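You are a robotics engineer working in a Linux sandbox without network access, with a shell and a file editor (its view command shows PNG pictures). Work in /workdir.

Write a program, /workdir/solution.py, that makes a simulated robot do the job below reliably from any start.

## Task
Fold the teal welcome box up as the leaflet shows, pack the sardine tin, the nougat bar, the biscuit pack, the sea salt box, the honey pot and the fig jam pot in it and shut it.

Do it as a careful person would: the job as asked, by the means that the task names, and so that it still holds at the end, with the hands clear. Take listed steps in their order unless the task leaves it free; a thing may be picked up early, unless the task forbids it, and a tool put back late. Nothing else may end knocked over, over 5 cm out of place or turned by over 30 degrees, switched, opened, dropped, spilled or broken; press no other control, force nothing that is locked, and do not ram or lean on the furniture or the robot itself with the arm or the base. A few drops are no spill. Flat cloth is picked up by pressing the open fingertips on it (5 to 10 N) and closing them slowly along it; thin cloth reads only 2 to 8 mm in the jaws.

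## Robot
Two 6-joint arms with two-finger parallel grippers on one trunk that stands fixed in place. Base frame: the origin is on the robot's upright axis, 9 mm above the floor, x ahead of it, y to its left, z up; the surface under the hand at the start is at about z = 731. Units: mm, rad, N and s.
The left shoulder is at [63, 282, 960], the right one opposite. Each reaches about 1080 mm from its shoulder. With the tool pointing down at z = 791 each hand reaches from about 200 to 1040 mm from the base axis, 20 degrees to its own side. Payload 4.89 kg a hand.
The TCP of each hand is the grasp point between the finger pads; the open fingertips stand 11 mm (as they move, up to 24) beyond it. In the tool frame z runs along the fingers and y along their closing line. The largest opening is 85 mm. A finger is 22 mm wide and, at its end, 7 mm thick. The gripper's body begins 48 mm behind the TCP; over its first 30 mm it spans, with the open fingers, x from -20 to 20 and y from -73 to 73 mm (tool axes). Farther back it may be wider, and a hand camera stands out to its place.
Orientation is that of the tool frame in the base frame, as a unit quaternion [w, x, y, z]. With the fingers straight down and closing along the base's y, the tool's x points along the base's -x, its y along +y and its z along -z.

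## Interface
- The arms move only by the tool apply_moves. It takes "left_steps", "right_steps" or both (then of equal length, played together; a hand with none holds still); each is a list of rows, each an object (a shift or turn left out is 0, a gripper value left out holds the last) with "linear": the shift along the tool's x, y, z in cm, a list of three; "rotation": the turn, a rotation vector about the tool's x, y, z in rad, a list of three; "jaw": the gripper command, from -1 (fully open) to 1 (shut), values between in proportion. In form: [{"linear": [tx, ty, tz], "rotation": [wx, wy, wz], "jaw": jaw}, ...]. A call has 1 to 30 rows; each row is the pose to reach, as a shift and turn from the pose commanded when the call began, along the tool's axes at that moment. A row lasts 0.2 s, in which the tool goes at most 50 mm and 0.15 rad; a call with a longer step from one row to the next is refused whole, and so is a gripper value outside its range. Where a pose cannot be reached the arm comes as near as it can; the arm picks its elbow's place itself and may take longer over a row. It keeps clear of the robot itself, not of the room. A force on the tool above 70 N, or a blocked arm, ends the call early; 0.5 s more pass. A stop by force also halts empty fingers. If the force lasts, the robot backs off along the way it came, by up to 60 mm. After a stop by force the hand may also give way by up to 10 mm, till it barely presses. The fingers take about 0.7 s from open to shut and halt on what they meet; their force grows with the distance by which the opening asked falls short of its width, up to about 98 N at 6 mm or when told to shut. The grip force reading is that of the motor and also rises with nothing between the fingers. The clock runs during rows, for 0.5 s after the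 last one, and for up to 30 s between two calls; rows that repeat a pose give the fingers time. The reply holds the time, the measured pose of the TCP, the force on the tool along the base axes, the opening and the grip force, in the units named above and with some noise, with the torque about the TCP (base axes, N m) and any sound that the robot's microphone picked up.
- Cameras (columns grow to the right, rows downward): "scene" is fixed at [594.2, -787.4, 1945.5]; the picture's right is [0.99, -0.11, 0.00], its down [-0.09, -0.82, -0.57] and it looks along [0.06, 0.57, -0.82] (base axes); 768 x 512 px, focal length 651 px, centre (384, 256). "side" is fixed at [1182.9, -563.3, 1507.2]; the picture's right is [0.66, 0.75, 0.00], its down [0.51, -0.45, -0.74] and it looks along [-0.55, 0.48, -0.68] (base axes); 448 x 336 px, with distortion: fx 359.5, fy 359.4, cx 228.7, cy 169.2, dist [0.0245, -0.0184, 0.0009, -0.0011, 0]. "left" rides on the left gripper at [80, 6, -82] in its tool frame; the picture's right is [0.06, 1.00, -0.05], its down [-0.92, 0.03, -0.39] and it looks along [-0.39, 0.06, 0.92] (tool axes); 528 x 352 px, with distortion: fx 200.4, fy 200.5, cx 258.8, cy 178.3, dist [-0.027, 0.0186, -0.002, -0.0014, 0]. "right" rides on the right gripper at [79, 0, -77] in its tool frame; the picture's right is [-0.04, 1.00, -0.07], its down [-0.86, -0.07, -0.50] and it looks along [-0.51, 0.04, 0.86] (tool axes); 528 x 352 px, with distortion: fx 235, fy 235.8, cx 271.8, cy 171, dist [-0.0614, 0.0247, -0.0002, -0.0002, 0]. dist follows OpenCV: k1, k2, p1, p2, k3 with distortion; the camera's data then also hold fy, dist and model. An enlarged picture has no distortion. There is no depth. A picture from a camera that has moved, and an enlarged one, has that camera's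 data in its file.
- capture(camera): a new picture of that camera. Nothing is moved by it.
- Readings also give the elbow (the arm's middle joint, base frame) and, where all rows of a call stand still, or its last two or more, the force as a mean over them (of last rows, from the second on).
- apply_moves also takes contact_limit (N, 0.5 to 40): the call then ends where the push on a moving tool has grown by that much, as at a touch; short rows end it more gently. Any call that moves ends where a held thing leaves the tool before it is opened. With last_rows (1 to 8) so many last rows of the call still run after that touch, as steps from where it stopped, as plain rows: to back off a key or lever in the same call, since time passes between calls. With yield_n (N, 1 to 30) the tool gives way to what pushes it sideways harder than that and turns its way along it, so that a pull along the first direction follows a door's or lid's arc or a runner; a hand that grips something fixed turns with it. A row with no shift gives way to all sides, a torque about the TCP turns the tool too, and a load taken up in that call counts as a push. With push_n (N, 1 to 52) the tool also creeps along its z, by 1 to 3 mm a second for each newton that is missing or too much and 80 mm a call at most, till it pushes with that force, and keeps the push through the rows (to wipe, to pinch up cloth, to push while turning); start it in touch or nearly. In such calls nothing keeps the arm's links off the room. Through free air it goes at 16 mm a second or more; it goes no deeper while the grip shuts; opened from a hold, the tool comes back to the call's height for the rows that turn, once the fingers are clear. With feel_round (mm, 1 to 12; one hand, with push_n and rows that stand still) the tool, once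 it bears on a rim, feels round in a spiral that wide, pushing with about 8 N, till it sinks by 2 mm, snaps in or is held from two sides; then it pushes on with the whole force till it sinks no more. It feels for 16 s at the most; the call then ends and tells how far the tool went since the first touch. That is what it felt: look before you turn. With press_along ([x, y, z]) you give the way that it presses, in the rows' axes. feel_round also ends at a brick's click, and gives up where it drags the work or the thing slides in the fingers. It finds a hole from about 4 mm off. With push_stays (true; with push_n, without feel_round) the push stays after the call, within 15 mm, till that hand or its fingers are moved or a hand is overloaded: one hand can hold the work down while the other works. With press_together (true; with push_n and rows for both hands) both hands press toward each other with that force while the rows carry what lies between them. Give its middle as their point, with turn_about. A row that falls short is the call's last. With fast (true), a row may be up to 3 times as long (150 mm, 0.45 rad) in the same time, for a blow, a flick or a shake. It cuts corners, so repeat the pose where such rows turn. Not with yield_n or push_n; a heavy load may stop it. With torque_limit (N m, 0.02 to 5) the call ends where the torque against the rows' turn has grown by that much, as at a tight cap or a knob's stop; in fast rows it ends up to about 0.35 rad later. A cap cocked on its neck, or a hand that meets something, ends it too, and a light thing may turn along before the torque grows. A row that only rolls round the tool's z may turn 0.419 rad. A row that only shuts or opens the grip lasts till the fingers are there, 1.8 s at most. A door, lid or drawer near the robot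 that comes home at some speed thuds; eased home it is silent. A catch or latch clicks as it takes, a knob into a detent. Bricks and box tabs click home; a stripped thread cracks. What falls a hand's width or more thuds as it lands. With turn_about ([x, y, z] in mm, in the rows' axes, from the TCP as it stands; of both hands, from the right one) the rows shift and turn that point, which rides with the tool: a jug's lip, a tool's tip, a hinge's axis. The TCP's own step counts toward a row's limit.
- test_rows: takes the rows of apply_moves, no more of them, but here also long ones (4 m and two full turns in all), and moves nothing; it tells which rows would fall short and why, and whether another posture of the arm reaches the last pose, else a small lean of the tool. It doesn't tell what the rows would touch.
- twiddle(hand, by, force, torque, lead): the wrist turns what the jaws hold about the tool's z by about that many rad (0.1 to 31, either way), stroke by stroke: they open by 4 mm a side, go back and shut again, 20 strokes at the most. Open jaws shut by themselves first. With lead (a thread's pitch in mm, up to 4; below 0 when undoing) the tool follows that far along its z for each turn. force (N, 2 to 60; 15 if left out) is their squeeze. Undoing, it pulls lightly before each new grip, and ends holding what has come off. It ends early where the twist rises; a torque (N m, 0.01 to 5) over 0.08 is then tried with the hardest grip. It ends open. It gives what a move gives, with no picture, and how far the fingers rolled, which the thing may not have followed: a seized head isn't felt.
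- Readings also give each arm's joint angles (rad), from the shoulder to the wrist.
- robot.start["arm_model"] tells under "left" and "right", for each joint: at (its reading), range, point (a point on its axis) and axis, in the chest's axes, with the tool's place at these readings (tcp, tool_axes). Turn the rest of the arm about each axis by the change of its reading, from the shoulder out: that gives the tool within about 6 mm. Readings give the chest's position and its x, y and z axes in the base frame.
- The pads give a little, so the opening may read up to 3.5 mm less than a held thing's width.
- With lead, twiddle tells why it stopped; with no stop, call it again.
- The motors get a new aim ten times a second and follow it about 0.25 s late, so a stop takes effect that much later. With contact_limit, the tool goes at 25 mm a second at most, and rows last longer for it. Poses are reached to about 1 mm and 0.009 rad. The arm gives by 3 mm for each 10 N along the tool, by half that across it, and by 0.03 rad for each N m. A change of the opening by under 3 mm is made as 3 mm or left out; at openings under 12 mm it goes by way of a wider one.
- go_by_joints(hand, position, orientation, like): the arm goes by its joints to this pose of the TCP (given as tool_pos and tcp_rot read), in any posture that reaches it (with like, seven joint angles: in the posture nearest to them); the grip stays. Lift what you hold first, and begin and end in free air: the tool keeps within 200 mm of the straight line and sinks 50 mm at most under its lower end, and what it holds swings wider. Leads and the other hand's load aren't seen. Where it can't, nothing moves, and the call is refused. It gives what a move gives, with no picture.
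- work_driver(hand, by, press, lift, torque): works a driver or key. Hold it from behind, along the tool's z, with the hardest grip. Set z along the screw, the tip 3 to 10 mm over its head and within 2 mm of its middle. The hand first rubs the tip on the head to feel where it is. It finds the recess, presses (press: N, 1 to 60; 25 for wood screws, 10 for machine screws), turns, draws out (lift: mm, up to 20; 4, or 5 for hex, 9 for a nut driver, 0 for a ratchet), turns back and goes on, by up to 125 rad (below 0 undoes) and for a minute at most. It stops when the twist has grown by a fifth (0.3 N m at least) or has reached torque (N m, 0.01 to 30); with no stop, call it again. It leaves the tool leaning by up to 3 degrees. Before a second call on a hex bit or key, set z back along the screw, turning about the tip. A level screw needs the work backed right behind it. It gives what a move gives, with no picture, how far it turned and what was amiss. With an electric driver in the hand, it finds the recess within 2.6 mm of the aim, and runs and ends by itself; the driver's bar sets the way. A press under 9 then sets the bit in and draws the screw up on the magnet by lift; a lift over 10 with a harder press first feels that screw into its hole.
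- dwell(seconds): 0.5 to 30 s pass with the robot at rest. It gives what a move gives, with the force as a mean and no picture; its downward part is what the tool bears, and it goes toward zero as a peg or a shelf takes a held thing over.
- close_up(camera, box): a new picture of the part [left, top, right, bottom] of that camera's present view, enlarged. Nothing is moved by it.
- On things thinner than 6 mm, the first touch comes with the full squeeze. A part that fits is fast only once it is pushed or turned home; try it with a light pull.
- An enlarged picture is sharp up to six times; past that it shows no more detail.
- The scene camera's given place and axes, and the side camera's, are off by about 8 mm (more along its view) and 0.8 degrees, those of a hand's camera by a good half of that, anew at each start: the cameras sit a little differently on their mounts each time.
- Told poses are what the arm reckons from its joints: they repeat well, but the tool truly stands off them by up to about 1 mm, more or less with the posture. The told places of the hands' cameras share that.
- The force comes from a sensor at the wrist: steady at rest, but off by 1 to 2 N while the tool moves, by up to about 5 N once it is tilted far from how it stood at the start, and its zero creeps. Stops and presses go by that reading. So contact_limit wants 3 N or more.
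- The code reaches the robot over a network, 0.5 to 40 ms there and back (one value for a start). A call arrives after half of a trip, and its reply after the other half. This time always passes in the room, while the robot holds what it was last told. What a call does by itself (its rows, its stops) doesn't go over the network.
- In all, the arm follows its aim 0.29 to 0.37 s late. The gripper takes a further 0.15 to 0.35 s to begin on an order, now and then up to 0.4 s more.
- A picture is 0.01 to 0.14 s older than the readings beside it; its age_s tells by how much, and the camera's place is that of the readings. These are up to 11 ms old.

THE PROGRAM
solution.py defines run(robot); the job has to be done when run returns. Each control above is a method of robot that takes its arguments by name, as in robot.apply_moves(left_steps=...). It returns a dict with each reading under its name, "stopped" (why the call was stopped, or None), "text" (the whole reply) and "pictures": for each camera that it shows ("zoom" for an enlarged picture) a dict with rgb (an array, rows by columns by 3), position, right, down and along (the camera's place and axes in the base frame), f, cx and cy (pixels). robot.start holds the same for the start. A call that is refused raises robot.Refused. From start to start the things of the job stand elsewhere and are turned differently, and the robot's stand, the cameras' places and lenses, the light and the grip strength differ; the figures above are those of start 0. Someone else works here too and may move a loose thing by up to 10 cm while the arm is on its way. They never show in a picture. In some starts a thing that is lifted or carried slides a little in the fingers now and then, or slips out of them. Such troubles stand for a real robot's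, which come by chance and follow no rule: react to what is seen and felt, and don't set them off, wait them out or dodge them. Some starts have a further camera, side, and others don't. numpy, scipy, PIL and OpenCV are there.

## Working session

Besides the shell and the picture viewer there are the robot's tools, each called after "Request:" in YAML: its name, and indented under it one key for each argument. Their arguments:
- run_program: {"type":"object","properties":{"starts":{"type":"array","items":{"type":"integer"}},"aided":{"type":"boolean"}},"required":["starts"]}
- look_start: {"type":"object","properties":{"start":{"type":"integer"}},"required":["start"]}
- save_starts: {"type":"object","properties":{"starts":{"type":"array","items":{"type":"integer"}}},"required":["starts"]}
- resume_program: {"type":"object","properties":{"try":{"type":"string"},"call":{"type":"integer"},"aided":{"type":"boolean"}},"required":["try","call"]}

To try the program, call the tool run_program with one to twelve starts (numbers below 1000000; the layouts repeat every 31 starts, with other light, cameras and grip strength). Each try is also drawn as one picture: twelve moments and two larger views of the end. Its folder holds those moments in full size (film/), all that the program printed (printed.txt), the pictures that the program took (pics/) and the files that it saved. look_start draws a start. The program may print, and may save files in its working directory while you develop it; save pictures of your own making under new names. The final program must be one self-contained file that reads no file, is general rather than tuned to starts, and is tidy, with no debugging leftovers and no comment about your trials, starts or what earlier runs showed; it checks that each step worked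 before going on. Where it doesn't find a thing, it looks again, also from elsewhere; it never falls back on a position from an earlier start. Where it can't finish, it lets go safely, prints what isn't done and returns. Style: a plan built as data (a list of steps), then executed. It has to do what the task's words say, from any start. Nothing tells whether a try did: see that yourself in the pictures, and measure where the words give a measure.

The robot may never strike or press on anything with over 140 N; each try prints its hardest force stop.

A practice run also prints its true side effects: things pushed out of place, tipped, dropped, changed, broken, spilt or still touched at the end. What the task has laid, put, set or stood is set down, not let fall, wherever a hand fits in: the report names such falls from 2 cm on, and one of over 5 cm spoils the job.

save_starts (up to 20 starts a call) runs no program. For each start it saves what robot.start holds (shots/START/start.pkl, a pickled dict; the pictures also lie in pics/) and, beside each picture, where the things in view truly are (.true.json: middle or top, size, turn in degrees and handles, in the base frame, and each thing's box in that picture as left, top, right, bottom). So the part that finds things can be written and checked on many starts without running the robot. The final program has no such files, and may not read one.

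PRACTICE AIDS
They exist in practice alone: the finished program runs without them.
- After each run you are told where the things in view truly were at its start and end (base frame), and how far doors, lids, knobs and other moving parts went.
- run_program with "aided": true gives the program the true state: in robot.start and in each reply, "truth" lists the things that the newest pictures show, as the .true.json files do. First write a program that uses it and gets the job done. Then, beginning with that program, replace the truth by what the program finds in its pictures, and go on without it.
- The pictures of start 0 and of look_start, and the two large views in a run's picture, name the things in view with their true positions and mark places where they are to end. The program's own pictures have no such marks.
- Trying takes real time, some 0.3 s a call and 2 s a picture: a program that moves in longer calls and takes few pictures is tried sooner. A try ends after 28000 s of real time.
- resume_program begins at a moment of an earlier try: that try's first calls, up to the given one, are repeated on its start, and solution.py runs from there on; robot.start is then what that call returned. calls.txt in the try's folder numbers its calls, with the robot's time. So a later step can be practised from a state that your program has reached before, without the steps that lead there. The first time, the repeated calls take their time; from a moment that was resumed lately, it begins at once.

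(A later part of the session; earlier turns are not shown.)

```bash
cd /workdir; cat src/p1_core.py src/p2_box.py
```

```text
"""Fold the teal welcome box, pack six things in it and shut it.

Most poses are given in the box frame: its origin lies on the table under the middle of the box's
floor, x points to the robot, y to the lid (the robot's right) and z up. Units: mm, degrees, N.
A pose is (fingertip, rotation matrix, opening); an opening of None leaves the jaws as they are.
"""
from dataclasses import dataclass, replace
from functools import cache
from itertools import product

import cv2
import numpy as np
from scipy.optimize import least_squares
from scipy.spatial.transform import Rotation

X, Y, Z = np.eye(3)
HANDS = ("left", "right")
OTHER = {"left": "right", "right": "left"}
SIDE = {"left": -1, "right": 1}


class Trouble(Exception):
    """A step did not work."""


class Dropped(Trouble):
    """The carried thing left the fingers."""


# ---------------------------------------------------------------------------------- geometry

def vec(*values):
    return np.array(values, float)


def unit(v):
    return v / np.maximum(np.linalg.norm(v, axis=-1, keepdims=True), 1e-9)


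def raised(points, height):
    return np.concatenate([points, np.full((*points.shape[:-1], 1), float(height))], -1)


def ramp(value, zero, one):
    return np.clip((value - zero) / (one - zero), 0, 1)


def cos_sin(angle):
    return np.cos(np.radians(angle)), np.sin(np.radians(angle))


def heading(v):
    return np.degrees(np.arctan2(v[1], v[0]))


def wrap(angle, period=360):
    return (angle + period / 2) % period - period / 2


def turn(axis, angle):
    return cv2.Rodrigues(np.radians(angle) * axis)[0]


def upright(angle):
    """The direction in the y-z plane that lies this far above +y."""
    return vec(0, *cos_sin(angle))


def tool(spin=0.0, lean_x=0.0, lean_y=0.0):
    """Fingers down, the camera turned from +x by spin, the wrist leaning toward +x and +y."""
    return turn(vec(-lean_y, lean_x, 0), 1) @ turn(Z, spin) @ np.diag([1.0, -1.0, -1.0])


def spin_and_lean(rot):
    """The inverse of tool()."""
    up = -rot[:, 2]
    lean = np.degrees(np.arccos(np.clip(up[2], -1, 1))) * up[:2] / max(np.hypot(*up[:2]), 1e-9)
    return vec(heading(turn(vec(lean[1], -lean[0], 0), 1) @ rot[:, 0]), *lean)


@dataclass
class Frame:
    """An upright frame, given in the robot's base frame."""
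    origin: np.ndarray
    yaw: float

    @property
    def rot(self):
        c, s = cos_sin(self.yaw)
        return np.array([[c, -s, 0], [s, c, 0], [0, 0, 1]])

    def to_base(self, points):
        return self.origin + np.asarray(points, float) @ self.rot.T

    def from_base(self, points):
        return (points - self.origin) @ self.rot

    def moved(self, x, y, yaw=0.0, z=0.0):
        return Frame(self.to_base((x, y, z)), self.yaw + yaw)


def rectangle(x0, x1, y0, y1):
    return np.array([(x0, y0), (x1, y0), (x1, y1), (x0, y1)], float)


def edge_normals(outline):
    normals = unit((np.roll(outline, -1, 0) - outline)[:, ::-1] * (1, -1))
    return normals * np.sign(normals[0] @ (outline[0] - outline.mean(0)))


def rim_points(outline, spacing):
    """Points along a convex outline, with their outward normals."""
    points, normals = [], []
    for start, end, normal in zip(outline, np.roll(outline, -1, 0), edge_normals(outline)):
        count = max(1, int(np.linalg.norm(end - start) / spacing))
        points.extend(start + (end - start) * (np.arange(count)[:, None] + 0.5) / count)
        normals.extend([normal] * count)
    return np.array(points), np.array(normals)


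def outside(points, outline):
    """About how far points lie outside a convex outline; below zero they lie inside."""
    normals = edge_normals(outline)
    return (points[..., :2] @ normals.T - np.sum(normals * outline, 1)).max(-1)


def prism(outline, low, high, rot, shift):
    """A convex solid as the normals and offsets of its faces; the two flat faces come first."""
    sides = edge_normals(outline)
    normals = np.vstack([Z, -Z, raised(sides, 0)]) @ rot.T
    return normals, vec(high, -low, *np.sum(sides * outline, 1)) + normals @ shift


def cast(origin, rays, solids):
    """How far each ray goes till it meets a solid, and whether it meets one of the flat faces."""
    depth, flat = np.full(len(rays), np.inf), np.zeros(len(rays), bool)
    for normals, offsets in solids:
        slope = rays @ normals.T + 1e-12
        reach = (offsets - normals @ origin) / slope
        entries = np.where(slope < 0, reach, -np.inf)
        entry = entries.max(1)
        met = (0 < entry) & (entry < np.minimum(depth, np.where(slope > 0, reach, np.inf).min(1)))
        depth[met], flat[met] = entry[met], entries[met].argmax(1) < 2
    return depth, flat


# ---------------------------------------------------------------------------------- the robot

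PAD = 11.0  # half the width of a finger
SHUT_TIP = np.array([(x, side * y, z) for x in (-PAD, PAD) for side in (-1, 1)
                     for y, z in ((7, 0), (12.5, -6))])
WRIST, WRIST_OFFSET, WRIST_LINK, ARM_SPAN = 242.0, 133.6, 100.0, 806.0


def tip_length(gap):
    """How far the fingertips stand beyond the TCP at this opening."""
    return np.sqrt(57.15 ** 2 - (gap / 2 - 5.2) ** 2) - 32.9


def hand_parts(gap):
    """The hand as outlines in the tool's y and z, measured from the fingertips, each with its extent in x."""
    half, body = gap / 2, -78 - tip_length(gap)
    finger = [(PAD, [(half, 0), (half + 7, 0), (half + 12.5, -6), (half + 12.5, -30), (half, -38)]),
              (14, [(half + 12.5, -30), (half + 31, -47), (half + 34, -58), (half + 2, -58), (half + 2, -38)]),
              (19.5, [(half * 0.8, -56), (half + 33, -56), (62 + half / 6, body + 12), (37, body - 15), (5, body)])]
    parts = [(np.array(outline) * (side, 1), -x, x) for x, outline in finger for side in (-1, 1)]
    return parts + [(rectangle(-40, 40, body - 160, body), -56, 40), (rectangle(-45, 45, body - 38, body - 4), 40, 97)]


@cache
def hand_points(gap):
    return np.array([(x, y, z) for outline, low, high in hand_parts(gap) for x in np.linspace(low, high, 5)
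                     for y, z in (*outline, *rim_points(outline, 3)[0])])


def against(point, normal, rot):
    """The pose in which the shut fingers just touch a face at this point."""
    corners = SHUT_TIP @ rot.T
    height = corners @ normal
    weight = np.exp((height.min() - height) / 1.5)
    touching = weight @ corners / weight.sum()
    return point - touching - normal * (height.min() - touching @ normal), rot, 0


class Arms:
    """Moves the hands along lists of poses in the box frame."""

    def __init__(self, robot):
        self.robot = robot
        self.state = robot.start
        self.frame = Frame(vec(760, 0, 740), 180.0)
        chest, axes = vec(*self.state["chest position"]), np.array(self.state["chest axes"])
        self.shoulder = {hand: chest + robot.start["arm_model"][hand]["point"][0] @ axes for hand in HANDS}
        self.aim = {hand: self.tcp(hand) for hand in HANDS}
        self.gap = {hand: min(self.width(hand), 85.0) for hand in HANDS}
        self.pressing = set()
        self.clicks = 0

    def tcp(self, hand):
        w, x, y, z = self.state[hand + "_tcp_rot"]
        return vec(*self.state[hand + "_tool_pos"]), Rotation.from_quat([x, y, z, w]).as_matrix()

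    def pose(self, hand):
        """The measured fingertip and rotation."""
        tcp, rot = self.tcp(hand)
        return self.frame.from_base(tcp + tip_length(self.gap[hand]) * rot[:, 2]), self.frame.rot.T @ rot

    def width(self, hand):
        return self.state[hand + "_width"]

    def force(self, hand):
        return vec(*self.state[hand + "_wrist_force"]) @ self.frame.rot

    def solids(self):
        """Both hands in the base frame, a little enlarged and without their cameras."""
        solids = []
        for hand in HANDS:
            tcp, rot = self.tcp(hand)
            gap = np.clip(self.width(hand), 0, 85)
            solids += [prism(outline + 4 * unit(outline - outline.mean(0)), low - 3, high + 3, rot[:, [1, 2, 0]],
                             tcp + tip_length(gap) * rot[:, 2]) for outline, low, high in hand_parts(gap)[:-1]]
        return solids

    def posture(self, hand, tcp, rot):
        """The arm's heading, its stretch and its last joint's angle at a pose in the base frame."""
        wrist = tcp - WRIST * rot[:, 2] - self.shoulder[hand]
        offset = SIDE[hand] * WRIST_OFFSET
        ahead = np.sqrt(max(wrist[:2] @ wrist[:2] - offset ** 2, 1.0))
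        pan = heading(wrist) - heading((ahead, offset))
        across = vec(*cos_sin(pan + 90), 0)
        link = np.cross(rot[:, 2], across)
        link /= np.linalg.norm(link)
        stretch = np.linalg.norm(wrist - offset * across - WRIST_LINK * link)
        return pan, stretch, heading(-link @ rot)

    def lack(self, hand, pose, frame=None):
        """How much too far away a pose is; below zero it can be reached."""
        frame = frame or self.frame
        rot = frame.rot @ pose[1]
        tcp = frame.to_base(pose[0]) - tip_length(pose[2] or 0) * rot[:, 2]
        _, stretch, roll = self.posture(hand, tcp, rot)
        return stretch - ARM_SPAN if abs(roll) < 168 else np.inf

    def least_lean(self, hand, path_of):
        """The least lean toward the robot at which the hand reaches all of path_of(lean)."""
        for lean in range(0, 31, 3):
            if all(self.lack(hand, pose) < 0 for pose in path_of(lean)):
                return lean
        raise Trouble(f"the {hand} hand cannot reach its work")

    def within_reach(self, hand, pose):
        """The pose, with the wrist leaning toward the shoulder as far as is needed to reach it."""
        tip, rot, gap = pose
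        axis = unit(np.cross(Z, self.frame.from_base(self.shoulder[hand]) - tip))
        for lean in range(0, 60, 2):
            if self.lack(hand, (tip, turn(axis, lean) @ rot, self.gap[hand] if gap is None else gap)) < 0:
                return tip, turn(axis, lean) @ rot, gap
        return pose

    def _rows(self, paths, step):
        """Cut equally long lists of poses into rows (tcp, rotation, opening) in the base frame."""
        def numbers(hand, tip, rot, gap):
            pan, _, roll = self.posture(hand, tip - tip_length(gap) * rot[:, 2], rot)
            spin, *lean = spin_and_lean(rot)
            wound = pan + 180 + roll
            return vec(*tip, wound + wrap(spin - wound), *lean, gap)

        now = {}
        for hand in paths:
            tcp, rot = self.aim[hand]
            now[hand] = numbers(hand, tcp + tip_length(self.gap[hand]) * rot[:, 2], rot, self.gap[hand])
        rows = {hand: [] for hand in paths}
        for poses in zip(*paths.values()):
            goal, count = {}, 1
            for hand, (tip, rot, gap) in zip(paths, poses):
                self.gap[hand] = self.gap[hand] if gap is None else float(np.clip(gap, 0, 85))
                goal[hand] = numbers(hand, self.frame.to_base(tip), self.frame.rot @ rot, self.gap[hand])
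                change = goal[hand] - now[hand]
                spin, lean = np.radians([abs(change[3]), np.hypot(*change[4:6])])
                angle = np.sqrt(spin ** 2 + lean ** 2 + spin * lean)
                length = np.linalg.norm(change[:3]) + 24 * angle + 0.15 * abs(change[6])
                count = max(count, int(np.ceil(max(length / step, angle / 0.14))))
            for hand, pose in zip(paths, poses):
                for q in np.linspace(now[hand], goal[hand], count + 1)[1:]:
                    rot = tool(*q[3:6])
                    rows[hand].append((q[:3] - tip_length(q[6]) * rot[:, 2], rot,
                                       None if pose[2] is None else self.gap[hand]))
            now = goal
        return rows

    def _step(self, hand, row):
        tcp, rot = self.aim[hand]
        step = {"linear": (rot.T @ (row[0] - tcp) / 10).tolist(),
                "rotation": Rotation.from_matrix(rot.T @ row[1]).as_rotvec().tolist()}
        return step if row[2] is None else {**step, "jaw": 1 - 2 * row[2] / 85}

    def move_together(self, paths, step=45.0, wait=0, carrying=False, **options):
        rows = {hand: path + path[-1:] * wait for hand, path in self._rows(paths, step).items()}
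        while any(rows.values()):
            steps = {hand + "_steps": [self._step(hand, row) for row in rows[hand][:30]] for hand in rows}
            self.state = self.robot.apply_moves(**steps, **options)
            stopped, text = self.state["stopped"], self.state["text"]
            self.clicks += sum(line.count("click") for line in text.splitlines() if line.startswith("heard"))
            short = "out of reach" in text or "passed its limit" in text
            for hand in rows:
                lost_aim = stopped or short or "push_n" in options
                self.aim[hand] = self.tcp(hand) if lost_aim else rows[hand][:30][-1][:2]
            done = 30
            if stopped and "held thing" in stopped:
                if carrying:
                    raise Dropped("it slipped out of the fingers")
                # Card that lay against both fingers counts as held: go on from that row.
                done = int(stopped.split()[3].rstrip(":")) - 1
            elif stopped and "contact_limit" in options:
                return
            elif stopped or short:
                raise Trouble(stopped or "a pose was out of reach")
            rows = {hand: path[min(done, len(path) - bool(stopped)):] for hand, path in rows.items()}

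    def move(self, hand, *poses, **options):
        self.move_together({hand: poses}, **options)

    def settle(self, hand):
        """In free air: count further moves from where the hand really is."""
        self.aim[hand] = self.tcp(hand)

    def route(self, hand, pose, height):
        """Straight up to the height, across, and straight down to the pose."""
        tip, rot = self.pose(hand)
        return [self.within_reach(hand, (vec(*tip[:2], max(tip[2], height)), rot, None)),
                self.within_reach(hand, (vec(*pose[0][:2], max(pose[0][2], height)), *pose[1:])), pose]

    def travel(self, hand, pose, height=95.0, **options):
        self.move(hand, *self.route(hand, pose, height), wait=1, **options)
        self.settle(hand)

    def hover(self, hand, tip, rot, gap=None, height=95.0):
        """Travel to a place where the hand's lean does not matter."""
        self.travel(hand, self.within_reach(hand, (vec(*tip), rot, gap)), height)

    def rest_pose(self, hand):
        """Out of the other hand's way, with a view of the hand's own half of the table."""
        place = self.frame.from_base(vec(600, -SIDE[hand] * 400, self.frame.origin[2] + 350))
        return place, self.frame.rot.T @ tool(180, -12), 0

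    def rest(self, *hands, height=180.0):
        self.move_together({hand: self.route(hand, self.rest_pose(hand), height) for hand in hands}, wait=1)
        for hand in hands:
            self.settle(hand)

    def lower(self, hand, pose, limit, **options):
        """Go down gently till something is met; returns how far above the pose that was."""
< truncated lines 353-360 >
...    free = self.force(hand)
        for depth in (-3, -7, -11):
            self.move(hand, against(vec(*place, depth), Z, rot), step=4)
            if (self.force(hand) - free)[2] > 5:
                return free
        raise Trouble("the card is not felt where it was seen")

    def press(self, hand, place, rot, force):
        """Hold the card down, with no sideways push, until the hand is moved again."""
        free, shift = self.touch(hand, place, rot), np.zeros(3)
        self.settle(hand)
        self.pressing.add(hand)
        for _ in range(3):
            self.move(hand, (self.pose(hand)[0] + shift, rot, None), wait=4,
                      push_n=force, push_stays=True, press_along=(-Z @ rot).tolist())
            felt = self.force(hand) - free
            if np.hypot(*felt[:2]) < 3 and felt[2] > 0.8 * force:
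                break
            shift = vec(*felt[:2], 0) / 3.5

    def lift_off(self, hand):
        if hand in self.pressing:
            self.pressing.remove(hand)
            self.settle(hand)
            tip, rot = self.pose(hand)
            self.move(hand, (tip + 100 * Z, rot, None), step=25, wait=1)
            self.settle(hand)


# ---------------------------------------------------------------------------------- the box

HALF_X, HALF_Y, LID_HALF = 96.5, 86.5, 92.0
WALL, LID, FLAP, CARD = 49.1, 163.0, 40.2, 3.0
SIDE_EDGE, FRONT_EDGE, FLAP_EDGE, EAR_HINGE = 145.6, -189.3, 338.8, 83.3


def blank_panels():
    """Each panel's parent, the way it extends from its crease, and its outline, beginning on the crease."""
    def mirrored(*corners):
        return np.array([*corners, *((-x, y) for x, y in corners[::-1])])

    panels = {"floor": (None, Y, mirrored((HALF_X, -HALF_Y), (HALF_X, HALF_Y))),
              "front wall": ("floor", -Y, mirrored((98, -HALF_Y), (98, -135.7))),
              "wall top": ("front wall", -Y, mirrored((93.5, -135.7), (93.5, -142.5))),
              "inner wall": ("wall top", -Y, mirrored((93.5, -142.5), (90.5, FRONT_EDGE))),
              "back wall": ("floor", Y, mirrored((HALF_X, HALF_Y), (HALF_X, 135.6))),
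              "lid": ("back wall", Y, mirrored((LID_HALF, 135.6), (LID_HALF, 298.6))),
              "flap": ("lid", Y, mirrored((86.5, 298.6), (75.5, FLAP_EDGE)))}
    for name, sign in (("far", -1), ("near", 1)):
        def outline(*corners):
            return np.array(corners) * (sign, 1)

        side = name + " side"
        panels[side] = "floor", sign * X, outline((HALF_X, -EAR_HINGE), (SIDE_EDGE, -EAR_HINGE),
                                                  (SIDE_EDGE, EAR_HINGE), (HALF_X, EAR_HINGE))
        for ear, end, tip in ((" front ear", -1, 142), (" back ear", 1, 139)):
            panels[name + ear] = side, end * Y, (1, end) * outline(
                (100, EAR_HINGE), (144, EAR_HINGE), (144, tip - 19), (134, tip), (100, tip))
        panels[name + " wing"] = "lid", sign * X, outline(
            (LID_HALF, 140), (106, 147), (120, 163), (132, 187), (132, 274), (LID_HALF, 291))
    return panels


PANELS = blank_panels()
LOCKED = ("far side", "near side", "far front ear", "near front ear", "front wall", "wall top", "inner wall")


def panel_poses(frame, angles):
    """For each panel, the rotation and shift that take the flat blank's points into the base frame."""
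    poses = {None: (frame.rot, frame.origin)}
    for name, (parent, way, outline) in PANELS.items():
        rot, shift = poses[parent]
        crease, fold = vec(*outline[0], CARD / 2), turn(np.cross(way, Z), angles[name])
        poses[name] = rot @ fold, shift + rot @ (crease - fold @ crease)
    del poses[None]
    return poses


def panel_solids(frame, angles):
    return {name: prism(PANELS[name][2], 0, CARD, *pose) for name, pose in panel_poses(frame, angles).items()}


def lid_slope(angles):
    """The angle at which the open lid's end is seen from the back wall's crease."""
    return angles["back wall"] + 0.8 * angles["lid"]


def hanging_on(panel):
    """The panel and all that turn with it."""
    return [panel] + [name for child in PANELS if PANELS[child][0] == panel for name in hanging_on(child)]


# ---------------------------------------------------------------------------------- seeing the box

def sample(image, pixels):
    """The image's values at these pixels; NaN outside it."""
    flat = pixels.reshape(-1, 2).astype(np.float32)
    grid = np.resize(flat, (len(flat) // 1024 + 1, 1024, 2))
    values = cv2.remap(image, grid, None, cv2.INTER_LINEAR, borderValue=(np.nan,) * 4)
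    return values.reshape(-1, *image.shape[2:])[:len(flat)].reshape(*pixels.shape[:-1], *image.shape[2:])


class View:
    """One picture, with its camera's place and the hands that may hide parts of it."""

    def __init__(self, camera, picture, hands, error):
        self.camera, self.hands = camera, hands
        self.rgb = picture["rgb"].astype(np.float32)
        self.told = vec(*picture["position"]), np.column_stack([picture[key] for key in ("right", "down", "along")])
        self.focal = vec(picture["f"], picture.get("fy", picture["f"]))
        self.centre = vec(picture["cx"], picture["cy"]) - 0.5
        self.dist = vec(*picture.get("dist", np.zeros(5)))
        self.correct(error)
        red, green, blue = cv2.split(cv2.GaussianBlur(self.rgb, (0, 0), 0.6))
        self.cool = (green + blue) / 2 - red
        self.teal = ramp(self.cool / (red + green + blue + 15), 0.03, 0.14) * ramp(
            abs(green - blue) / (green + blue + 15), 0.21, 0.14)
        self.colours = {}

    def correct(self, error):
        place, axes = self.told
        self.place, self.axes = place + axes @ error[:3], axes @ turn(error[3:], 1)

    def project(self, points):
        x, y, depth = np.moveaxis((points - self.place) @ self.axes, -1, 0)
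        x, y = x / np.maximum(depth, 1), y / np.maximum(depth, 1)
        k1, k2, p1, p2, k3 = self.dist
        r2 = np.minimum(x * x + y * y, 2.8)
        scale = 1 + r2 * (k1 + r2 * (k2 + r2 * k3)) + 2 * np.clip(p1 * y + p2 * x, -0.01, 0.01)
        return self.centre + self.focal * np.stack([x * scale + p2 * r2, y * scale + p1 * r2], -1)

    def rays(self, pixels):
        plain = cv2.undistortPoints(((pixels - self.centre) / self.focal).reshape(-1, 1, 2), np.eye(3), self.dist)
        return raised(plain[:, 0], 1) @ self.axes.T

    def hidden(self, points):
        """Which points lie behind a hand."""
        depth = cast(self.place, points.reshape(-1, 3) - self.place, self.hands)[0]
        return depth.reshape(points.shape[:-1]) < 1


def find_edges(view, frame, angles, reach):
    """Match the box's expected outline with the edges of teal in the picture, up to `reach` pixels away.

    Returns {panel: (flat points, pixels found, outward normals)} and the number of points tried.
    """
    solids = list(panel_solids(frame, angles).values())
    steps = np.arange(-reach - 2, reach + 2.1, 0.5)
    matches, tried = {}, 0
    for name, (rot, shift) in panel_poses(frame, angles).items():
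        flat, outward = rim_points(PANELS[name][2], 6)
        flat = raised(flat, CARD * ((view.place - shift) @ rot[:, 2] > 0))
        points = flat @ rot.T + shift
        pixels = view.project(points)
        along = view.project(points + np.cross(Z, raised(outward, 0)) @ rot.T) - pixels
        normals = unit(along[:, ::-1] * (1, -1))
        normals *= np.sign(np.sum(normals * (view.project(points + raised(outward, 0) @ rot.T) - pixels), 1))[:, None]
        profile = pixels[:, None] + steps[:, None] * normals[:, None]
        cool, teal = sample(view.cool, profile), sample(view.teal, profile)
        usable = np.isfinite(cool).all(1) & ~view.hidden(points)
        for offset in (-4, -1.5, 1.5, 4):
            usable &= cast(view.place, view.rays(pixels + offset * normals), solids)[1] == (offset < 0)
        fall = np.nan_to_num(cool[:, 3:-5] - cool[:, 5:-3])
        fits = (teal[:, :-8] > 0.6) & (teal[:, 8:] < 0.4)
        best = np.argmax(fall * fits * (1 - 0.4 * abs(steps[4:-4]) / reach), 1)
        weight = np.maximum(fall, 0) ** 2 * (abs(np.arange(fall.shape[1]) - best[:, None]) <= 3) + 1e-9
        found = pixels + normals * (weight @ steps[4:-4] / weight.sum(1))[:, None]
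        keep = usable & fits[np.arange(len(best)), best]
        matches[name] = flat[keep], found[keep], normals[keep]
        tried += usable.sum()
    return matches, tried


class Eyes:
    """Keeps the box frame and the panels' angles in line with the pictures."""

    def __init__(self, arms, angles):
        self.arms, self.angles = arms, angles
        self.errors = {camera: np.zeros(6) for camera in (*HANDS, "scene")}

    def look(self, camera):
        picture = self.arms.robot.capture(camera=camera)["pictures"][camera]
        return View(camera, picture, self.arms.solids(), self.errors[camera])

    def search(self, views, span, span_yaw):
        """Shift the box to where the most of it falls on teal, from coarse to fine."""
        poses = panel_poses(Frame(np.zeros(3), 0), self.angles)
        points = []
        for name, (rot, shift) in poses.items():
            flat, outward = rim_points(PANELS[name][2], 35)
            points.extend(raised(flat - 4 * outward, CARD) @ rot.T + shift)
        while span > 8:
            frame = self.arms.frame
            shifts = raised(np.array(list(product(np.linspace(-span, span, 17), repeat=2))), 0)
            yaws = frame.yaw + np.linspace(-span_yaw, span_yaw, 11)
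            placed = np.array([Frame(frame.origin, yaw).to_base(points) + shifts[:, None] for yaw in yaws])
            teal = np.max([np.nan_to_num(sample(view.teal, view.project(placed))) for view in views], 0).mean(-1)
            i, j = np.unravel_index(teal.argmax(), teal.shape)
            self.arms.frame = Frame(frame.origin + shifts[j], yaws[i])
            span, span_yaw = span / 4, span_yaw / 3

    def fit(self, views, height_doubt=0.0, cameras=(), reaches=(12, 6, 3)):
        """Fit the box's outline to the views, along with the errors of the given cameras' mounts.

        Returns for each view the share of the visible outline that was found where it belongs.
        """
        frame, angles, errors = self.arms.frame, dict(self.angles), dict(self.errors)
        loose = [name for name, angle in angles.items() if angle not in (0, 90)]
        doubt = vec(30, 30, 8, height_doubt, *[5] * len(loose), *[4, 4, 7, 0.6, 0.6, 0.6] * len(cameras))

        def adopt(scaled):
            change = scaled * doubt
            self.arms.frame = frame.moved(*change[:4])
            self.angles.update({name: angles[name] + step for name, step in zip(loose, change[4:])})
            for camera, step in zip(cameras, change[4 + len(loose):].reshape(-1, 6)):
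                self.errors[camera] = errors[camera] + step
            for view in views:
                view.correct(self.errors[view.camera])

        def misses(scaled):
            adopt(scaled)
            poses = panel_poses(self.arms.frame, self.angles)
            parts = []
            for view, match in zip(views, matches):
                points = np.vstack([flat @ poses[name][0].T + poses[name][1] for name, (flat, _, _) in match.items()])
                _, found, normals = map(np.vstack, zip(*match.values()))
                parts.append(np.sum((view.project(points) - found) * normals, 1))
            return parts

        scaled = np.zeros(len(doubt))
        for reach in reaches:
            matches, tried = zip(*(find_edges(view, self.arms.frame, self.angles, reach) for view in views))
            scaled = least_squares(lambda scaled: np.concatenate([*misses(scaled), 0.7 * scaled]), scaled,
                                   loss="cauchy", f_scale=reach / 4, max_nfev=15).x
            good = [np.sum(abs(part) < 1.3) for part in misses(scaled)]
        return good / np.maximum(tried, 25)

    def track_box(self, hand):
        """Find the box again from where the hand is; if it has moved far, search for it."""
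        frame, angles = self.arms.frame, dict(self.angles)
        views = [self.look(hand)]
        if self.fit(views)[0] > 0.6:
            return
        self.arms.frame = frame
        self.angles.update(angles)
        views += [self.look("scene"), self.look(OTHER[hand])]
        self.search(views, 120, 30)
        if self.fit(views, reaches=(16, 10, 6, 3)).max() < 0.6:
            self.arms.frame = frame
            self.angles.update(angles)
            raise Trouble("the box is not seen clearly")

    def agreement(self, view, panel, choices):
        """How well the picture agrees with each choice of angles for a panel and those that hang on it."""
        frame, moving = self.arms.frame, hanging_on(panel)
        region = np.zeros(view.teal.shape, np.uint8)
        for choice in choices:
            poses = panel_poses(frame, {**self.angles, **choice})
            for name in moving:
                corners = view.project(raised(PANELS[name][2], CARD / 2) @ poses[name][0].T + poses[name][1])
                cv2.fillConvexPoly(region, np.clip(corners, -2000, 2000).astype(np.int32), 1)
        pixels = np.argwhere(cv2.dilate(region, np.ones((7, 7))))[:, ::-1]
        pixels = pixels[np.random.default_rng(0).permutation(len(pixels))[:9000]]
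        rays, seen = view.rays(pixels), view.teal[pixels[:, 1], pixels[:, 0]] - 0.6
        others = [solid for name, solid in panel_solids(frame, self.angles).items() if name not in moving]
        depth, teal = cast(view.place, rays, others)
        hands = cast(view.place, rays, view.hands)[0]
        scores = []
        for choice in choices:
            solids = panel_solids(frame, {**self.angles, **choice})
            own_depth, own_teal = cast(view.place, rays, [solids[name] for name in moving])
            scores.append(seen @ (np.where(own_depth < depth, own_teal, teal) & np.isinf(hands)))
        return np.array(scores)

    def choose(self, view, panel, ranges):
        """Adopt the mix of angles from these ranges that agrees best with the picture."""
        choices = [dict(zip(ranges, angles)) for angles in product(*ranges.values())]
        self.angles.update(choices[self.agreement(view, panel, choices).argmax()])

    def measure_angle(self, hand, panel):
        self.choose(self.look(hand), panel, {panel: np.arange(0.5, 125, 1.5)})
        return self.angles[panel]

    def measure_front(self, hand):
        self.choose(self.look(hand), "front wall", {"front wall": range(1, 95, 7), "wall top": range(1, 110, 15)})
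        return self.angles["front wall"]

    def measure_lid(self, hand):
        self.choose(self.look(hand), "back wall", {"back wall": range(1, 50, 3), "lid": range(-3, 50, 4)})
        return lid_slope(self.angles)

    def lid_is_shut(self, hand):
        view = self.look(hand)
        self.angles.update(dict.fromkeys(hanging_on("back wall"), 90.0))
        self.choose(view, "lid", {"lid": np.arange(60, 99, 1.0), "flap": (90, 40)})
        return self.angles["lid"] > 87 and self.angles["flap"] == 90
```

```bash
cd /workdir; sed -n 348,364p src/p1_core.py; cat src/p3_things.py src/p4_survey.py
```

```text
        for hand in hands:
            self.settle(hand)

    def lower(self, hand, pose, limit, **options):
        """Go down gently till something is met; returns how far above the pose that was."""
        self.move(hand, pose, step=4, contact_limit=limit, **options)
        self.settle(hand)
        return self.pose(hand)[0][2] - pose[0][2]

    def touch(self, hand, place, rot):
        """Set the shut fingers on the flat card; returns the force reading from before the touch."""
        self.travel(hand, against(vec(*place, 14), Z, rot))
        free = self.force(hand)
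        for depth in (-3, -7, -11):
            self.move(hand, against(vec(*place, depth), Z, rot), step=4)
            if (self.force(hand) - free)[2] > 5:
                return free

# ---------------------------------------------------------------------------------- seeing the things

@dataclass
class Thing:
    """A thing to pack: its looks, its size (length, width, height) and, once seen, its foot's frame."""
    name: str
    size: np.ndarray
    paint: str
    painted_share: float = 1.0
    painted_sides: bool = True
    lid: str = None  # a round pot has a lid of this colour round its painted label
    frame: Frame = None

    def outline(self):
        if self.lid:
            return np.column_stack(cos_sin(np.arange(0, 360, 22.5))) * self.size[0] / 2
        return rectangle(-1, 1, -1, 1) * self.size[:2] / 2

    def painted_outline(self):
        return self.outline() * self.painted_share

    def footprint(self):
        return self.frame.to_base(raised(self.outline(), 0))

    def rim(self):
        return np.vstack([self.footprint(), self.frame.to_base(raised(rim_points(self.outline(), 6)[0], 0))])


THINGS = {thing.name: thing for thing in (
    Thing("sardine tin", vec(83, 49, 22), "blue", 0.91, False),
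    Thing("nougat bar", vec(81, 32.5, 22), "red"),
    Thing("biscuit pack", vec(66, 44.5, 30), "green"),
    Thing("sea salt box", vec(42, 42, 34), "white"),
    Thing("honey pot", vec(42, 42, 38), "white", 0.76, False, "gold"),
    Thing("fig jam pot", vec(42, 42, 38), "white", 0.76, False, "purple"))}

CELL = 3.0  # of the maps of the table


def colour_maps(view, table_points):
    """How much each pixel looks like the table and like each paint, judged against the table's colour."""
    rgb = cv2.GaussianBlur(view.rgb, (0, 0), 0.6) + 8
    pixels = view.project(table_points[~view.hidden(table_points)])
    colours = sample(rgb, pixels)[sample(view.teal, pixels) < 0.1]
    wood = np.median(colours if len(colours) > 10 else rgb.reshape(-1, 3), 0)
    tint, wood_tint = -np.diff(np.log(rgb)), -np.diff(np.log(wood))
    redness, yellowness = np.moveaxis(tint, -1, 0)
    red, light, _ = np.moveaxis(rgb / wood, -1, 0)
    strength = max(np.linalg.norm(wood_tint), 0.1)
    along, across = tint @ wood_tint / strength ** 2, abs(tint @ (wood_tint[::-1] * (1, -1))) / strength
    maps = {
        "table": ramp(abs(along - 1.35), 0.85, 0.65) * ramp(across - 0.1 * strength, 0.09, 0.05) * ramp(light, 0.4, 0.55),
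        "strange": np.log1p(np.hypot(np.linalg.norm(tint - wood_tint, axis=2) / 0.2, ramp(light, 1, 0.4))),
        "wood": ramp(along, 0.45, 0.7) * ramp(across, 0.3, 0.2) * ramp(light, 0.25, 0.4),
        "white": ramp(along, 0.7, 0.4) * ramp(np.hypot(redness, yellowness), 0.4, 0.28) * ramp(light, 0.35, 0.6),
        "blue": ramp(yellowness, -0.14, -0.3) * ramp(redness, -0.05, -0.2),
        "red": ramp(redness - wood_tint[0], 0.18, 0.45) * ramp(red, 0.3, 0.55),
        "green": ramp(redness - wood_tint[0] / 2, 0, -0.12) * ramp(yellowness, 0.22, 0.4),
        "gold": ramp(yellowness, 0.25, 0.5) * ramp(redness, 0, 0.08) * ramp(light, 0.5, 0.7),
        "purple": ramp(light, 0.8, 0.5) * ramp(redness, 0.1, 0.3)}
    maps["ground"] = np.maximum(maps["wood"], view.teal)
    return {name: image.astype(np.float32) for name, image in maps.items()}


def without_print(paint, size):
    return cv2.morphologyEx(paint, cv2.MORPH_CLOSE, cv2.getStructuringElement(cv2.MORPH_ELLIPSE, (int(size) | 1,) * 2))


def stencil(outline, inner, outer):
    """An averaging filter over the band between two distances from an outline."""
    cells = np.arange(-24, 25) * CELL
    distance = outside(np.stack(np.meshgrid(cells, cells, indexing="ij"), -1), outline)
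    weight = ramp(distance, inner - 1.5, inner + 1.5) * ramp(distance, outer + 1.5, outer - 1.5)
    return (weight / weight.sum()).astype(np.float32)


def grid_around(centre, span_x, span_y):
    cells = np.meshgrid(np.arange(-span_x, span_x, CELL), np.arange(-span_y, span_y, CELL), indexing="ij")
    return centre + raised(np.stack(cells, -1), 0)


def likeness(view, thing, grid):
    """For each cell: how much the thing seems to stand there (NaN if out of sight), and its turn."""
    pixels = view.project(grid + thing.size[2] * (0.5 if thing.painted_sides else 1) * Z)

    def mean(image, weights):
        return cv2.filter2D(np.nan_to_num(image), -1, weights)

    paint = without_print(np.nan_to_num(sample(view.colours[thing.paint], pixels)), 1 if thing.lid else 5)
    yaws = np.arange(0, 1 if thing.lid else 180, 15)
    outlines = [thing.painted_outline() @ turn(Z, -yaw)[:2, :2] for yaw in yaws]
    band = (9, 18) if thing.painted_sides else (1, 6)
    paint = cv2.GaussianBlur(paint, (0, 0), 1.5) if thing.painted_sides else paint
    scores = np.array([mean(paint, stencil(outline, -50, -1) - stencil(outline, *band)) for outline in outlines])
    circle = THINGS["honey pot"].outline()
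    ground = sample(view.colours["ground"], pixels)
    score = scores.max(0) * ramp(mean(ground, stencil(circle, 30, 48)), 0.1, 0.3)
    if thing.lid:
        score *= ramp(mean(sample(view.colours[thing.lid], pixels), stencil(circle, -4, 0)), 0, 0.45)
    hidden = np.kron(view.hidden(grid[::4, ::4]), np.ones((4, 4), bool))[:len(grid), :grid.shape[1]]
    return np.where(np.isnan(ground) | hidden, np.nan, score), yaws[scores.argmax(0)]


def fit_thing(views, thing):
    """Fit the thing's painted shape to the views; returns it and the share of its edge that was found."""
    paints = [without_print(view.colours[thing.paint], 2 + (2 if thing.lid else 7) * view.focal[0]
                            / np.linalg.norm(thing.frame.origin - view.place)) for view in views]

    def changed(scaled):
        x, y, yaw, wider, taller = scaled * (15, 15, 25, 0.05, 0.05)
        return replace(thing, frame=thing.frame.moved(x, y, yaw), size=thing.size * (1 + vec(wider, wider, taller)))

    def corners(view, guess):
        heights = (guess.size[2], 0) if thing.painted_sides else guess.size[2:]
        return view.project(guess.frame.to_base(np.vstack([raised(guess.painted_outline(), z) for z in heights])))

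    def match(view, paint, guess, reach):
        pixels = corners(view, guess)
        hull = cv2.convexHull(pixels.astype(np.float32), returnPoints=False)[:, 0]
        mixes, normals, pick = [], [], np.eye(len(pixels))
        for i, j, normal in zip(hull, np.roll(hull, -1), edge_normals(pixels[hull])):
            for share in np.linspace(0, 1, 3 + int(np.linalg.norm(pixels[i] - pixels[j]) / 4))[1:-1]:
                mixes.append(pick[i] * (1 - share) + pick[j] * share)
                normals.append(normal)
        mixes, normals, steps = np.array(mixes), np.array(normals), np.arange(-reach, reach + 0.1, 0.25)
        profile = np.nan_to_num(sample(paint, (mixes @ pixels)[:, None] + steps[:, None] * normals[:, None]))
        gain = np.cumsum(profile - 0.45, 1)
        keep = (gain.max(1) > 0.5) & (gain.max(1) > gain[:, -1] + 0.5)
        found = mixes @ pixels + (steps[gain.argmax(1), None] + 0.125) * normals
        return (mixes[keep], found[keep], normals[keep]), len(keep)

    def misses(scaled, matches):
        guess = changed(scaled)
        return np.concatenate([*(np.sum((mixes @ corners(view, guess) - found) * normals, 1)
                                 for view, (mixes, found, normals) in zip(views, matches)),
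                               np.tile(scaled / 4, 25)])

    scaled = np.zeros(5)
    for reach in (7, 5, 4, 3):
        matches, tried = zip(*(match(view, paint, changed(scaled), reach) for view, paint in zip(views, paints)))
        scaled = least_squares(misses, scaled, args=(matches,), loss="soft_l1", f_scale=reach / 4, max_nfev=15).x
    return changed(scaled), np.sum(abs(misses(scaled, matches)[:-125]) < 1.3) / sum(tried)


def stands_free(view, thing):
    """The share of the thing's surroundings that shows the table or the box."""
    body = thing.frame.to_base(np.vstack([raised(thing.outline(), z) for z in (0, thing.size[2])]))
    pixels, normals = rim_points(cv2.convexHull(view.project(body).astype(np.float32))[:, 0], 2)
    margin = 1.5 + 5 * view.focal[0] / np.linalg.norm(thing.frame.origin - view.place)
    return np.nan_to_num(sample(view.colours["ground"], pixels + margin * normals)).mean()


def locate(views, thing, grid, prior=1.0):
    """The thing where it is most likely to stand on the grid, and how sure that is, from 0 to 1."""
    scores, yaws = map(np.array, zip(*(likeness(view, thing, grid) for view in views)))
    seen, scores = np.isfinite(scores).sum(0), np.nan_to_num(scores)
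    near = np.array([cv2.dilate(score, np.ones((3, 3))) for score in scores])
    total = prior * (near.sum(0) / np.maximum(seen, min(len(views), 1.5)) + scores.max(0)) / 2
    best = thing, 0.0
    for _ in range(4):
        i, j = np.unravel_index(total.argmax(), total.shape)
        if total[i, j] <= max(best[1], 0.1):
            break
        frame = Frame(grid[i, j], yaws[scores[:, i, j].argmax(), i, j])
        clear = [view for view, score in zip(views, near[:, i, j]) if score > 0.6 * near[:, i, j].max()]
        guess, share = max((fit_thing(clear, replace(thing, frame=frame.moved(0, 0, yaw)))
                            for yaw in ((0, 60, 120) if thing.painted_sides else (0,))), key=lambda fit: fit[1])
        free = ramp(np.mean([stands_free(view, guess) for view in clear]), 0.1, 0.6)
        best = max(best, (guess, total[i, j] * share ** 2 * free), key=lambda found: found[1])
        total[max(i - 10, 0):i + 11, max(j - 10, 0):j + 11] = 0
    return best

# ---------------------------------------------------------------------------------- the table

MAP_MIDDLE, MAP_SPAN = vec(810, 0), vec(450, 900)


class Job:
    """The robot and all that it knows about the work."""

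    def __init__(self, robot):
        self.arms = Arms(robot)
        self.angles = dict.fromkeys(PANELS, 0.0)
        self.eyes = Eyes(self.arms, self.angles)
        self.views, self.things, self.packed = [], {}, []
        self.table_points = self.table_outline = self.work_place = self.carrier = None
        self.fixtures = np.zeros((2 * MAP_SPAN).astype(int), np.float32)

    def look(self, camera):
        view = self.eyes.look(camera)
        view.colours = colour_maps(view, self.table_points)
        tray = view.project(self.arms.frame.to_base(np.vstack([raised(PANELS["floor"][2], z) for z in (0, WALL)])))
        cv2.fillConvexPoly(view.colours["ground"], cv2.convexHull(np.clip(tray, -2000, 2000).astype(np.int32)), 1)
        return view

    def relief(self, without=None):
        others = [thing for name, thing in self.things.items() if name != without]
        return Relief(self.fixtures, self.arms.frame, self.angles, others)


class Relief:
    """A map of heights over the table, one cell to the millimetre."""

    def __init__(self, fixtures, frame, angles=None, things=()):
        self.corner = vec(*(MAP_MIDDLE - MAP_SPAN), frame.origin[2])
        self.grown = {0: fixtures.copy()}
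        for name, (rot, shift) in (panel_poses(frame, angles) if angles else {}).items():
            self.add(raised(filled(PANELS[name][2]), CARD) @ rot.T + shift)
            self.add(raised(rim_points(PANELS[name][2], 1)[0], 0) @ rot.T + shift)
        for thing in things:
            self.add(thing.frame.to_base(raised(filled(thing.outline()), thing.size[2])))

    def cells(self, points):
        cells = np.clip(np.rint(points[..., :2] - self.corner[:2]), 0, 2 * MAP_SPAN - 1).astype(int)
        return cells[..., 0], cells[..., 1]

    def add(self, points):
        np.maximum.at(self.grown[0], self.cells(points), points[:, 2] - self.corner[2])

    def depth(self, points, margin):
        """How far the deepest of the points lies under what stands within the margin of it."""
        if margin not in self.grown:
            disc = cv2.getStructuringElement(cv2.MORPH_ELLIPSE, (2 * margin + 1,) * 2)
            self.grown[margin] = cv2.dilate(self.grown[0], disc)
        return np.max(self.grown[margin][self.cells(points)] - points[..., 2], -1) + self.corner[2]


def filled(outline):
    spans = [np.arange(low, high, 0.8) for low, high in zip(outline.min(0), outline.max(0))]
    points = np.stack(np.meshgrid(*spans), -1).reshape(-1, 2)
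    return points[outside(points, outline) <= 0]


def hand_at(frame, pose):
    """The hand's points in the base frame at a pose in this frame."""
    return hand_points(round(pose[2])) @ (frame.rot @ pose[1]).T + frame.to_base(pose[0])


def find_blank(job):
    """Find the flat box and, from several views of it and a touch, how the cameras really sit."""
    arms, eyes = job.arms, job.eyes
    cameras = tuple(eyes.errors)
    eyes.errors = dict.fromkeys(cameras, np.zeros(6))
    arms.rest(*HANDS)
    job.views = [eyes.look(camera) for camera in cameras]
    eyes.search(job.views, 320, 60)
    if eyes.fit(job.views, 10, cameras, (16, 10, 6, 3)).max() < 0.6:
        raise Trouble("the flat box is not found")
    for hand, y in (("left", -10), ("right", 150)):
        for tip, rot in (((60, y, 130), tool(0, 18)), ((50, y - 40, 110), tool(85, 0, -20)),
                         ((50, y + 40, 110), tool(-85, 0, 20))):
            arms.hover(hand, tip, rot, 0)
            job.views.append(eyes.look(hand))
        if hand == "right":
            arms.touch(hand, (0, 60), arms.within_reach(hand, (vec(0, 60, 30), tool(), 0))[1])
            tip, rot = arms.pose(hand)
            arms.frame = arms.frame.moved(0, 0, z=(tip + SHUT_TIP @ rot.T)[:, 2].min() - CARD)
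        arms.rest(hand)
    eyes.errors = dict.fromkeys(cameras, np.zeros(6))
    shares = eyes.fit(job.views, 0.1, cameras)
    if min(*shares[3:], shares[:2].max()) < 0.8:
        raise Trouble("the views of the box do not agree")


def on_map(view, image, points):
    return np.where(view.hidden(points), np.nan, sample(image, view.project(points)))


def mean_of_seen(values):
    return np.nansum(values, 0) / np.maximum(np.isfinite(values).sum(0), 1)


def table_outline(views, grid, middle):
    """The rectangle around the middle along whose sides the table's colour ends in all views."""
    slopes = []
    for view in views:
        strange = on_map(view, np.where(cv2.dilate(view.teal, np.ones((7, 7))) > 0.3, np.nan, view.colours["strange"]), grid)
        slopes.append(np.stack(np.gradient(strange), -1).reshape(-1, 2))
    slope, cells = np.nansum(slopes, 0) / np.maximum(np.isfinite(slopes).sum(0), 2), (grid - middle).reshape(-1, 3)[:, :2]

    def edge(angle, nearest):
        way = vec(*cos_sin(angle))
        steps = np.bincount(np.clip(cells @ way / 6, 0, 199).astype(int), slope @ way, 200)
        steps = np.convolve(steps, (0.5, 1, 0.5), "same") * (np.arange(200) > nearest / 6)
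        return steps.max(), steps.argmax() * 6 + 3

    yaw = max(range(130, 231), key=lambda yaw: edge(yaw, 100)[0] + edge(yaw - 90, 200)[0] + edge(yaw + 180, 150)[0])
    near, left = edge(yaw, 100)[1], edge(yaw - 90, 260)[1]
    far, right = edge(yaw + 180, 540 - near)[1], edge(yaw + 90, 1000 - left)[1]
    return Frame(middle, yaw).to_base(raised(rectangle(-far, near, -left, right), 0))[:, :2]


def map_table(job):
    """Find the table's outline and all that stands on it."""
    frame, views = job.arms.frame, job.views
    around, outward = rim_points(rectangle(-SIDE_EDGE, 60, FRONT_EDGE, FLAP_EDGE), 10)
    for view in views:
        view.colours = colour_maps(view, frame.to_base(raised(around + 25 * outward, 0)))
    grid = grid_around(vec(*MAP_MIDDLE, frame.origin[2]), *MAP_SPAN)[1::2, 1::2]
    job.table_outline = table_outline(views, grid, frame.origin)
    for name in reversed(THINGS):
        find_thing(job, name, views[:3])
    standing = outside(grid, job.table_outline) < -8
    job.table_points = grid[standing & (mean_of_seen([on_map(view, view.colours["table"], grid) for view in views]) > 0.5)][::7]
    for _, _, outline in PANELS.values():
        standing &= outside(frame.from_base(grid), outline) > 6
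    for thing in job.things.values():
        standing &= outside(grid, thing.footprint()[:, :2]) > 15
    heights = np.zeros(standing.shape, np.float32)
    for z in range(0, 200, 25):
        standing[standing] = mean_of_seen([on_map(view, view.colours["wood"], grid[standing] + z * Z) for view in views]) < 0.25
        standing = cv2.morphologyEx(standing.astype(np.uint8), cv2.MORPH_OPEN, np.ones((6, 6))) > 0
        heights[standing] = z + 25
    job.fixtures = np.kron(heights, np.ones((6, 6), np.float32))


def look_at(job, point, distance=260):
    """Bring the nearer hand's camera over a point in the base frame; the other hand makes way."""
    arms = job.arms
    hand = min(HANDS, key=lambda hand: np.linalg.norm(arms.shoulder[hand] - point))
    facing, point = heading(arms.shoulder[hand] - point) - arms.frame.yaw, arms.frame.from_base(point)
    relief = job.relief()
    for farther, lean in product((0, 40, 80, 120), range(0, 51, 5)):
        rot = turn(Z, facing) @ tool(0, lean)
        pose = point + rot @ (vec(-80, 0, 91) + (distance + farther) * vec(0.26, 0, -0.966)), rot, 85
        if arms.lack(hand, pose) < -5 and relief.depth(hand_at(arms.frame, pose), 15) < -15:
            fly(job, hand, pose, relief)
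            return job.look(hand)
    raise Trouble("no camera can be brought over it")


def fly(job, hand, pose, relief, below=0.0, **options):
    """Travel to the pose, just high enough for the hand and for what hangs this far below the fingertips."""
    arms = job.arms
    if np.linalg.norm(arms.pose(OTHER[hand])[0] - arms.rest_pose(OTHER[hand])[0]) > 20:
        arms.rest(OTHER[hand])
    line = arms.frame.to_base(np.linspace(arms.pose(hand)[0], pose[0], 60) * (1, 1, 0))
    height = min(relief.depth(line, 50), 150) + below + 16
    arms.travel(hand, pose, height, **options)


def unclaimed(job, name, grid):
    """How likely each cell is as a thing's place: on the table, and where no other thing stands."""
    free = np.where(outside(grid, job.table_outline) < 20, 1, 0.5)
    for other in job.things.values():
        if other.name != name:
            free *= np.linalg.norm((grid - other.frame.origin)[..., :2], axis=-1) > 25
    return free


def find_near(job, name, point):
    """Look closely for a thing around a point; returns the view if it is there."""
    view = look_at(job, point + 20 * Z)
    grid = grid_around(point, 180, 180)
    thing, sureness = locate([view], THINGS[name], grid, unclaimed(job, name, grid))
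    if sureness > 0.35:
        job.things[name] = thing
        return view


def find_thing(job, name, views=None):
    """Look for a thing all over the table: from afar, then closely wherever it may be."""
    frame = job.arms.frame
    if not views:
        job.arms.rest(*HANDS)
        views = [job.look(camera) for camera in job.eyes.errors]
    grid = grid_around(vec(*MAP_MIDDLE, frame.origin[2]), *MAP_SPAN)
    thing, sureness = locate(views, THINGS[name], grid, unclaimed(job, name, grid))
    if sureness > 0.45:
        job.things[name] = thing
        return
    places = frame.to_base([(x, y, 0) for y in (-300, 0, 250, 480) for x in (60, -150)])
    if not any(find_near(job, name, point) for point in [*([thing.frame.origin] if sureness else []), *places]):
        raise Trouble(f"the {name} is not found")
```

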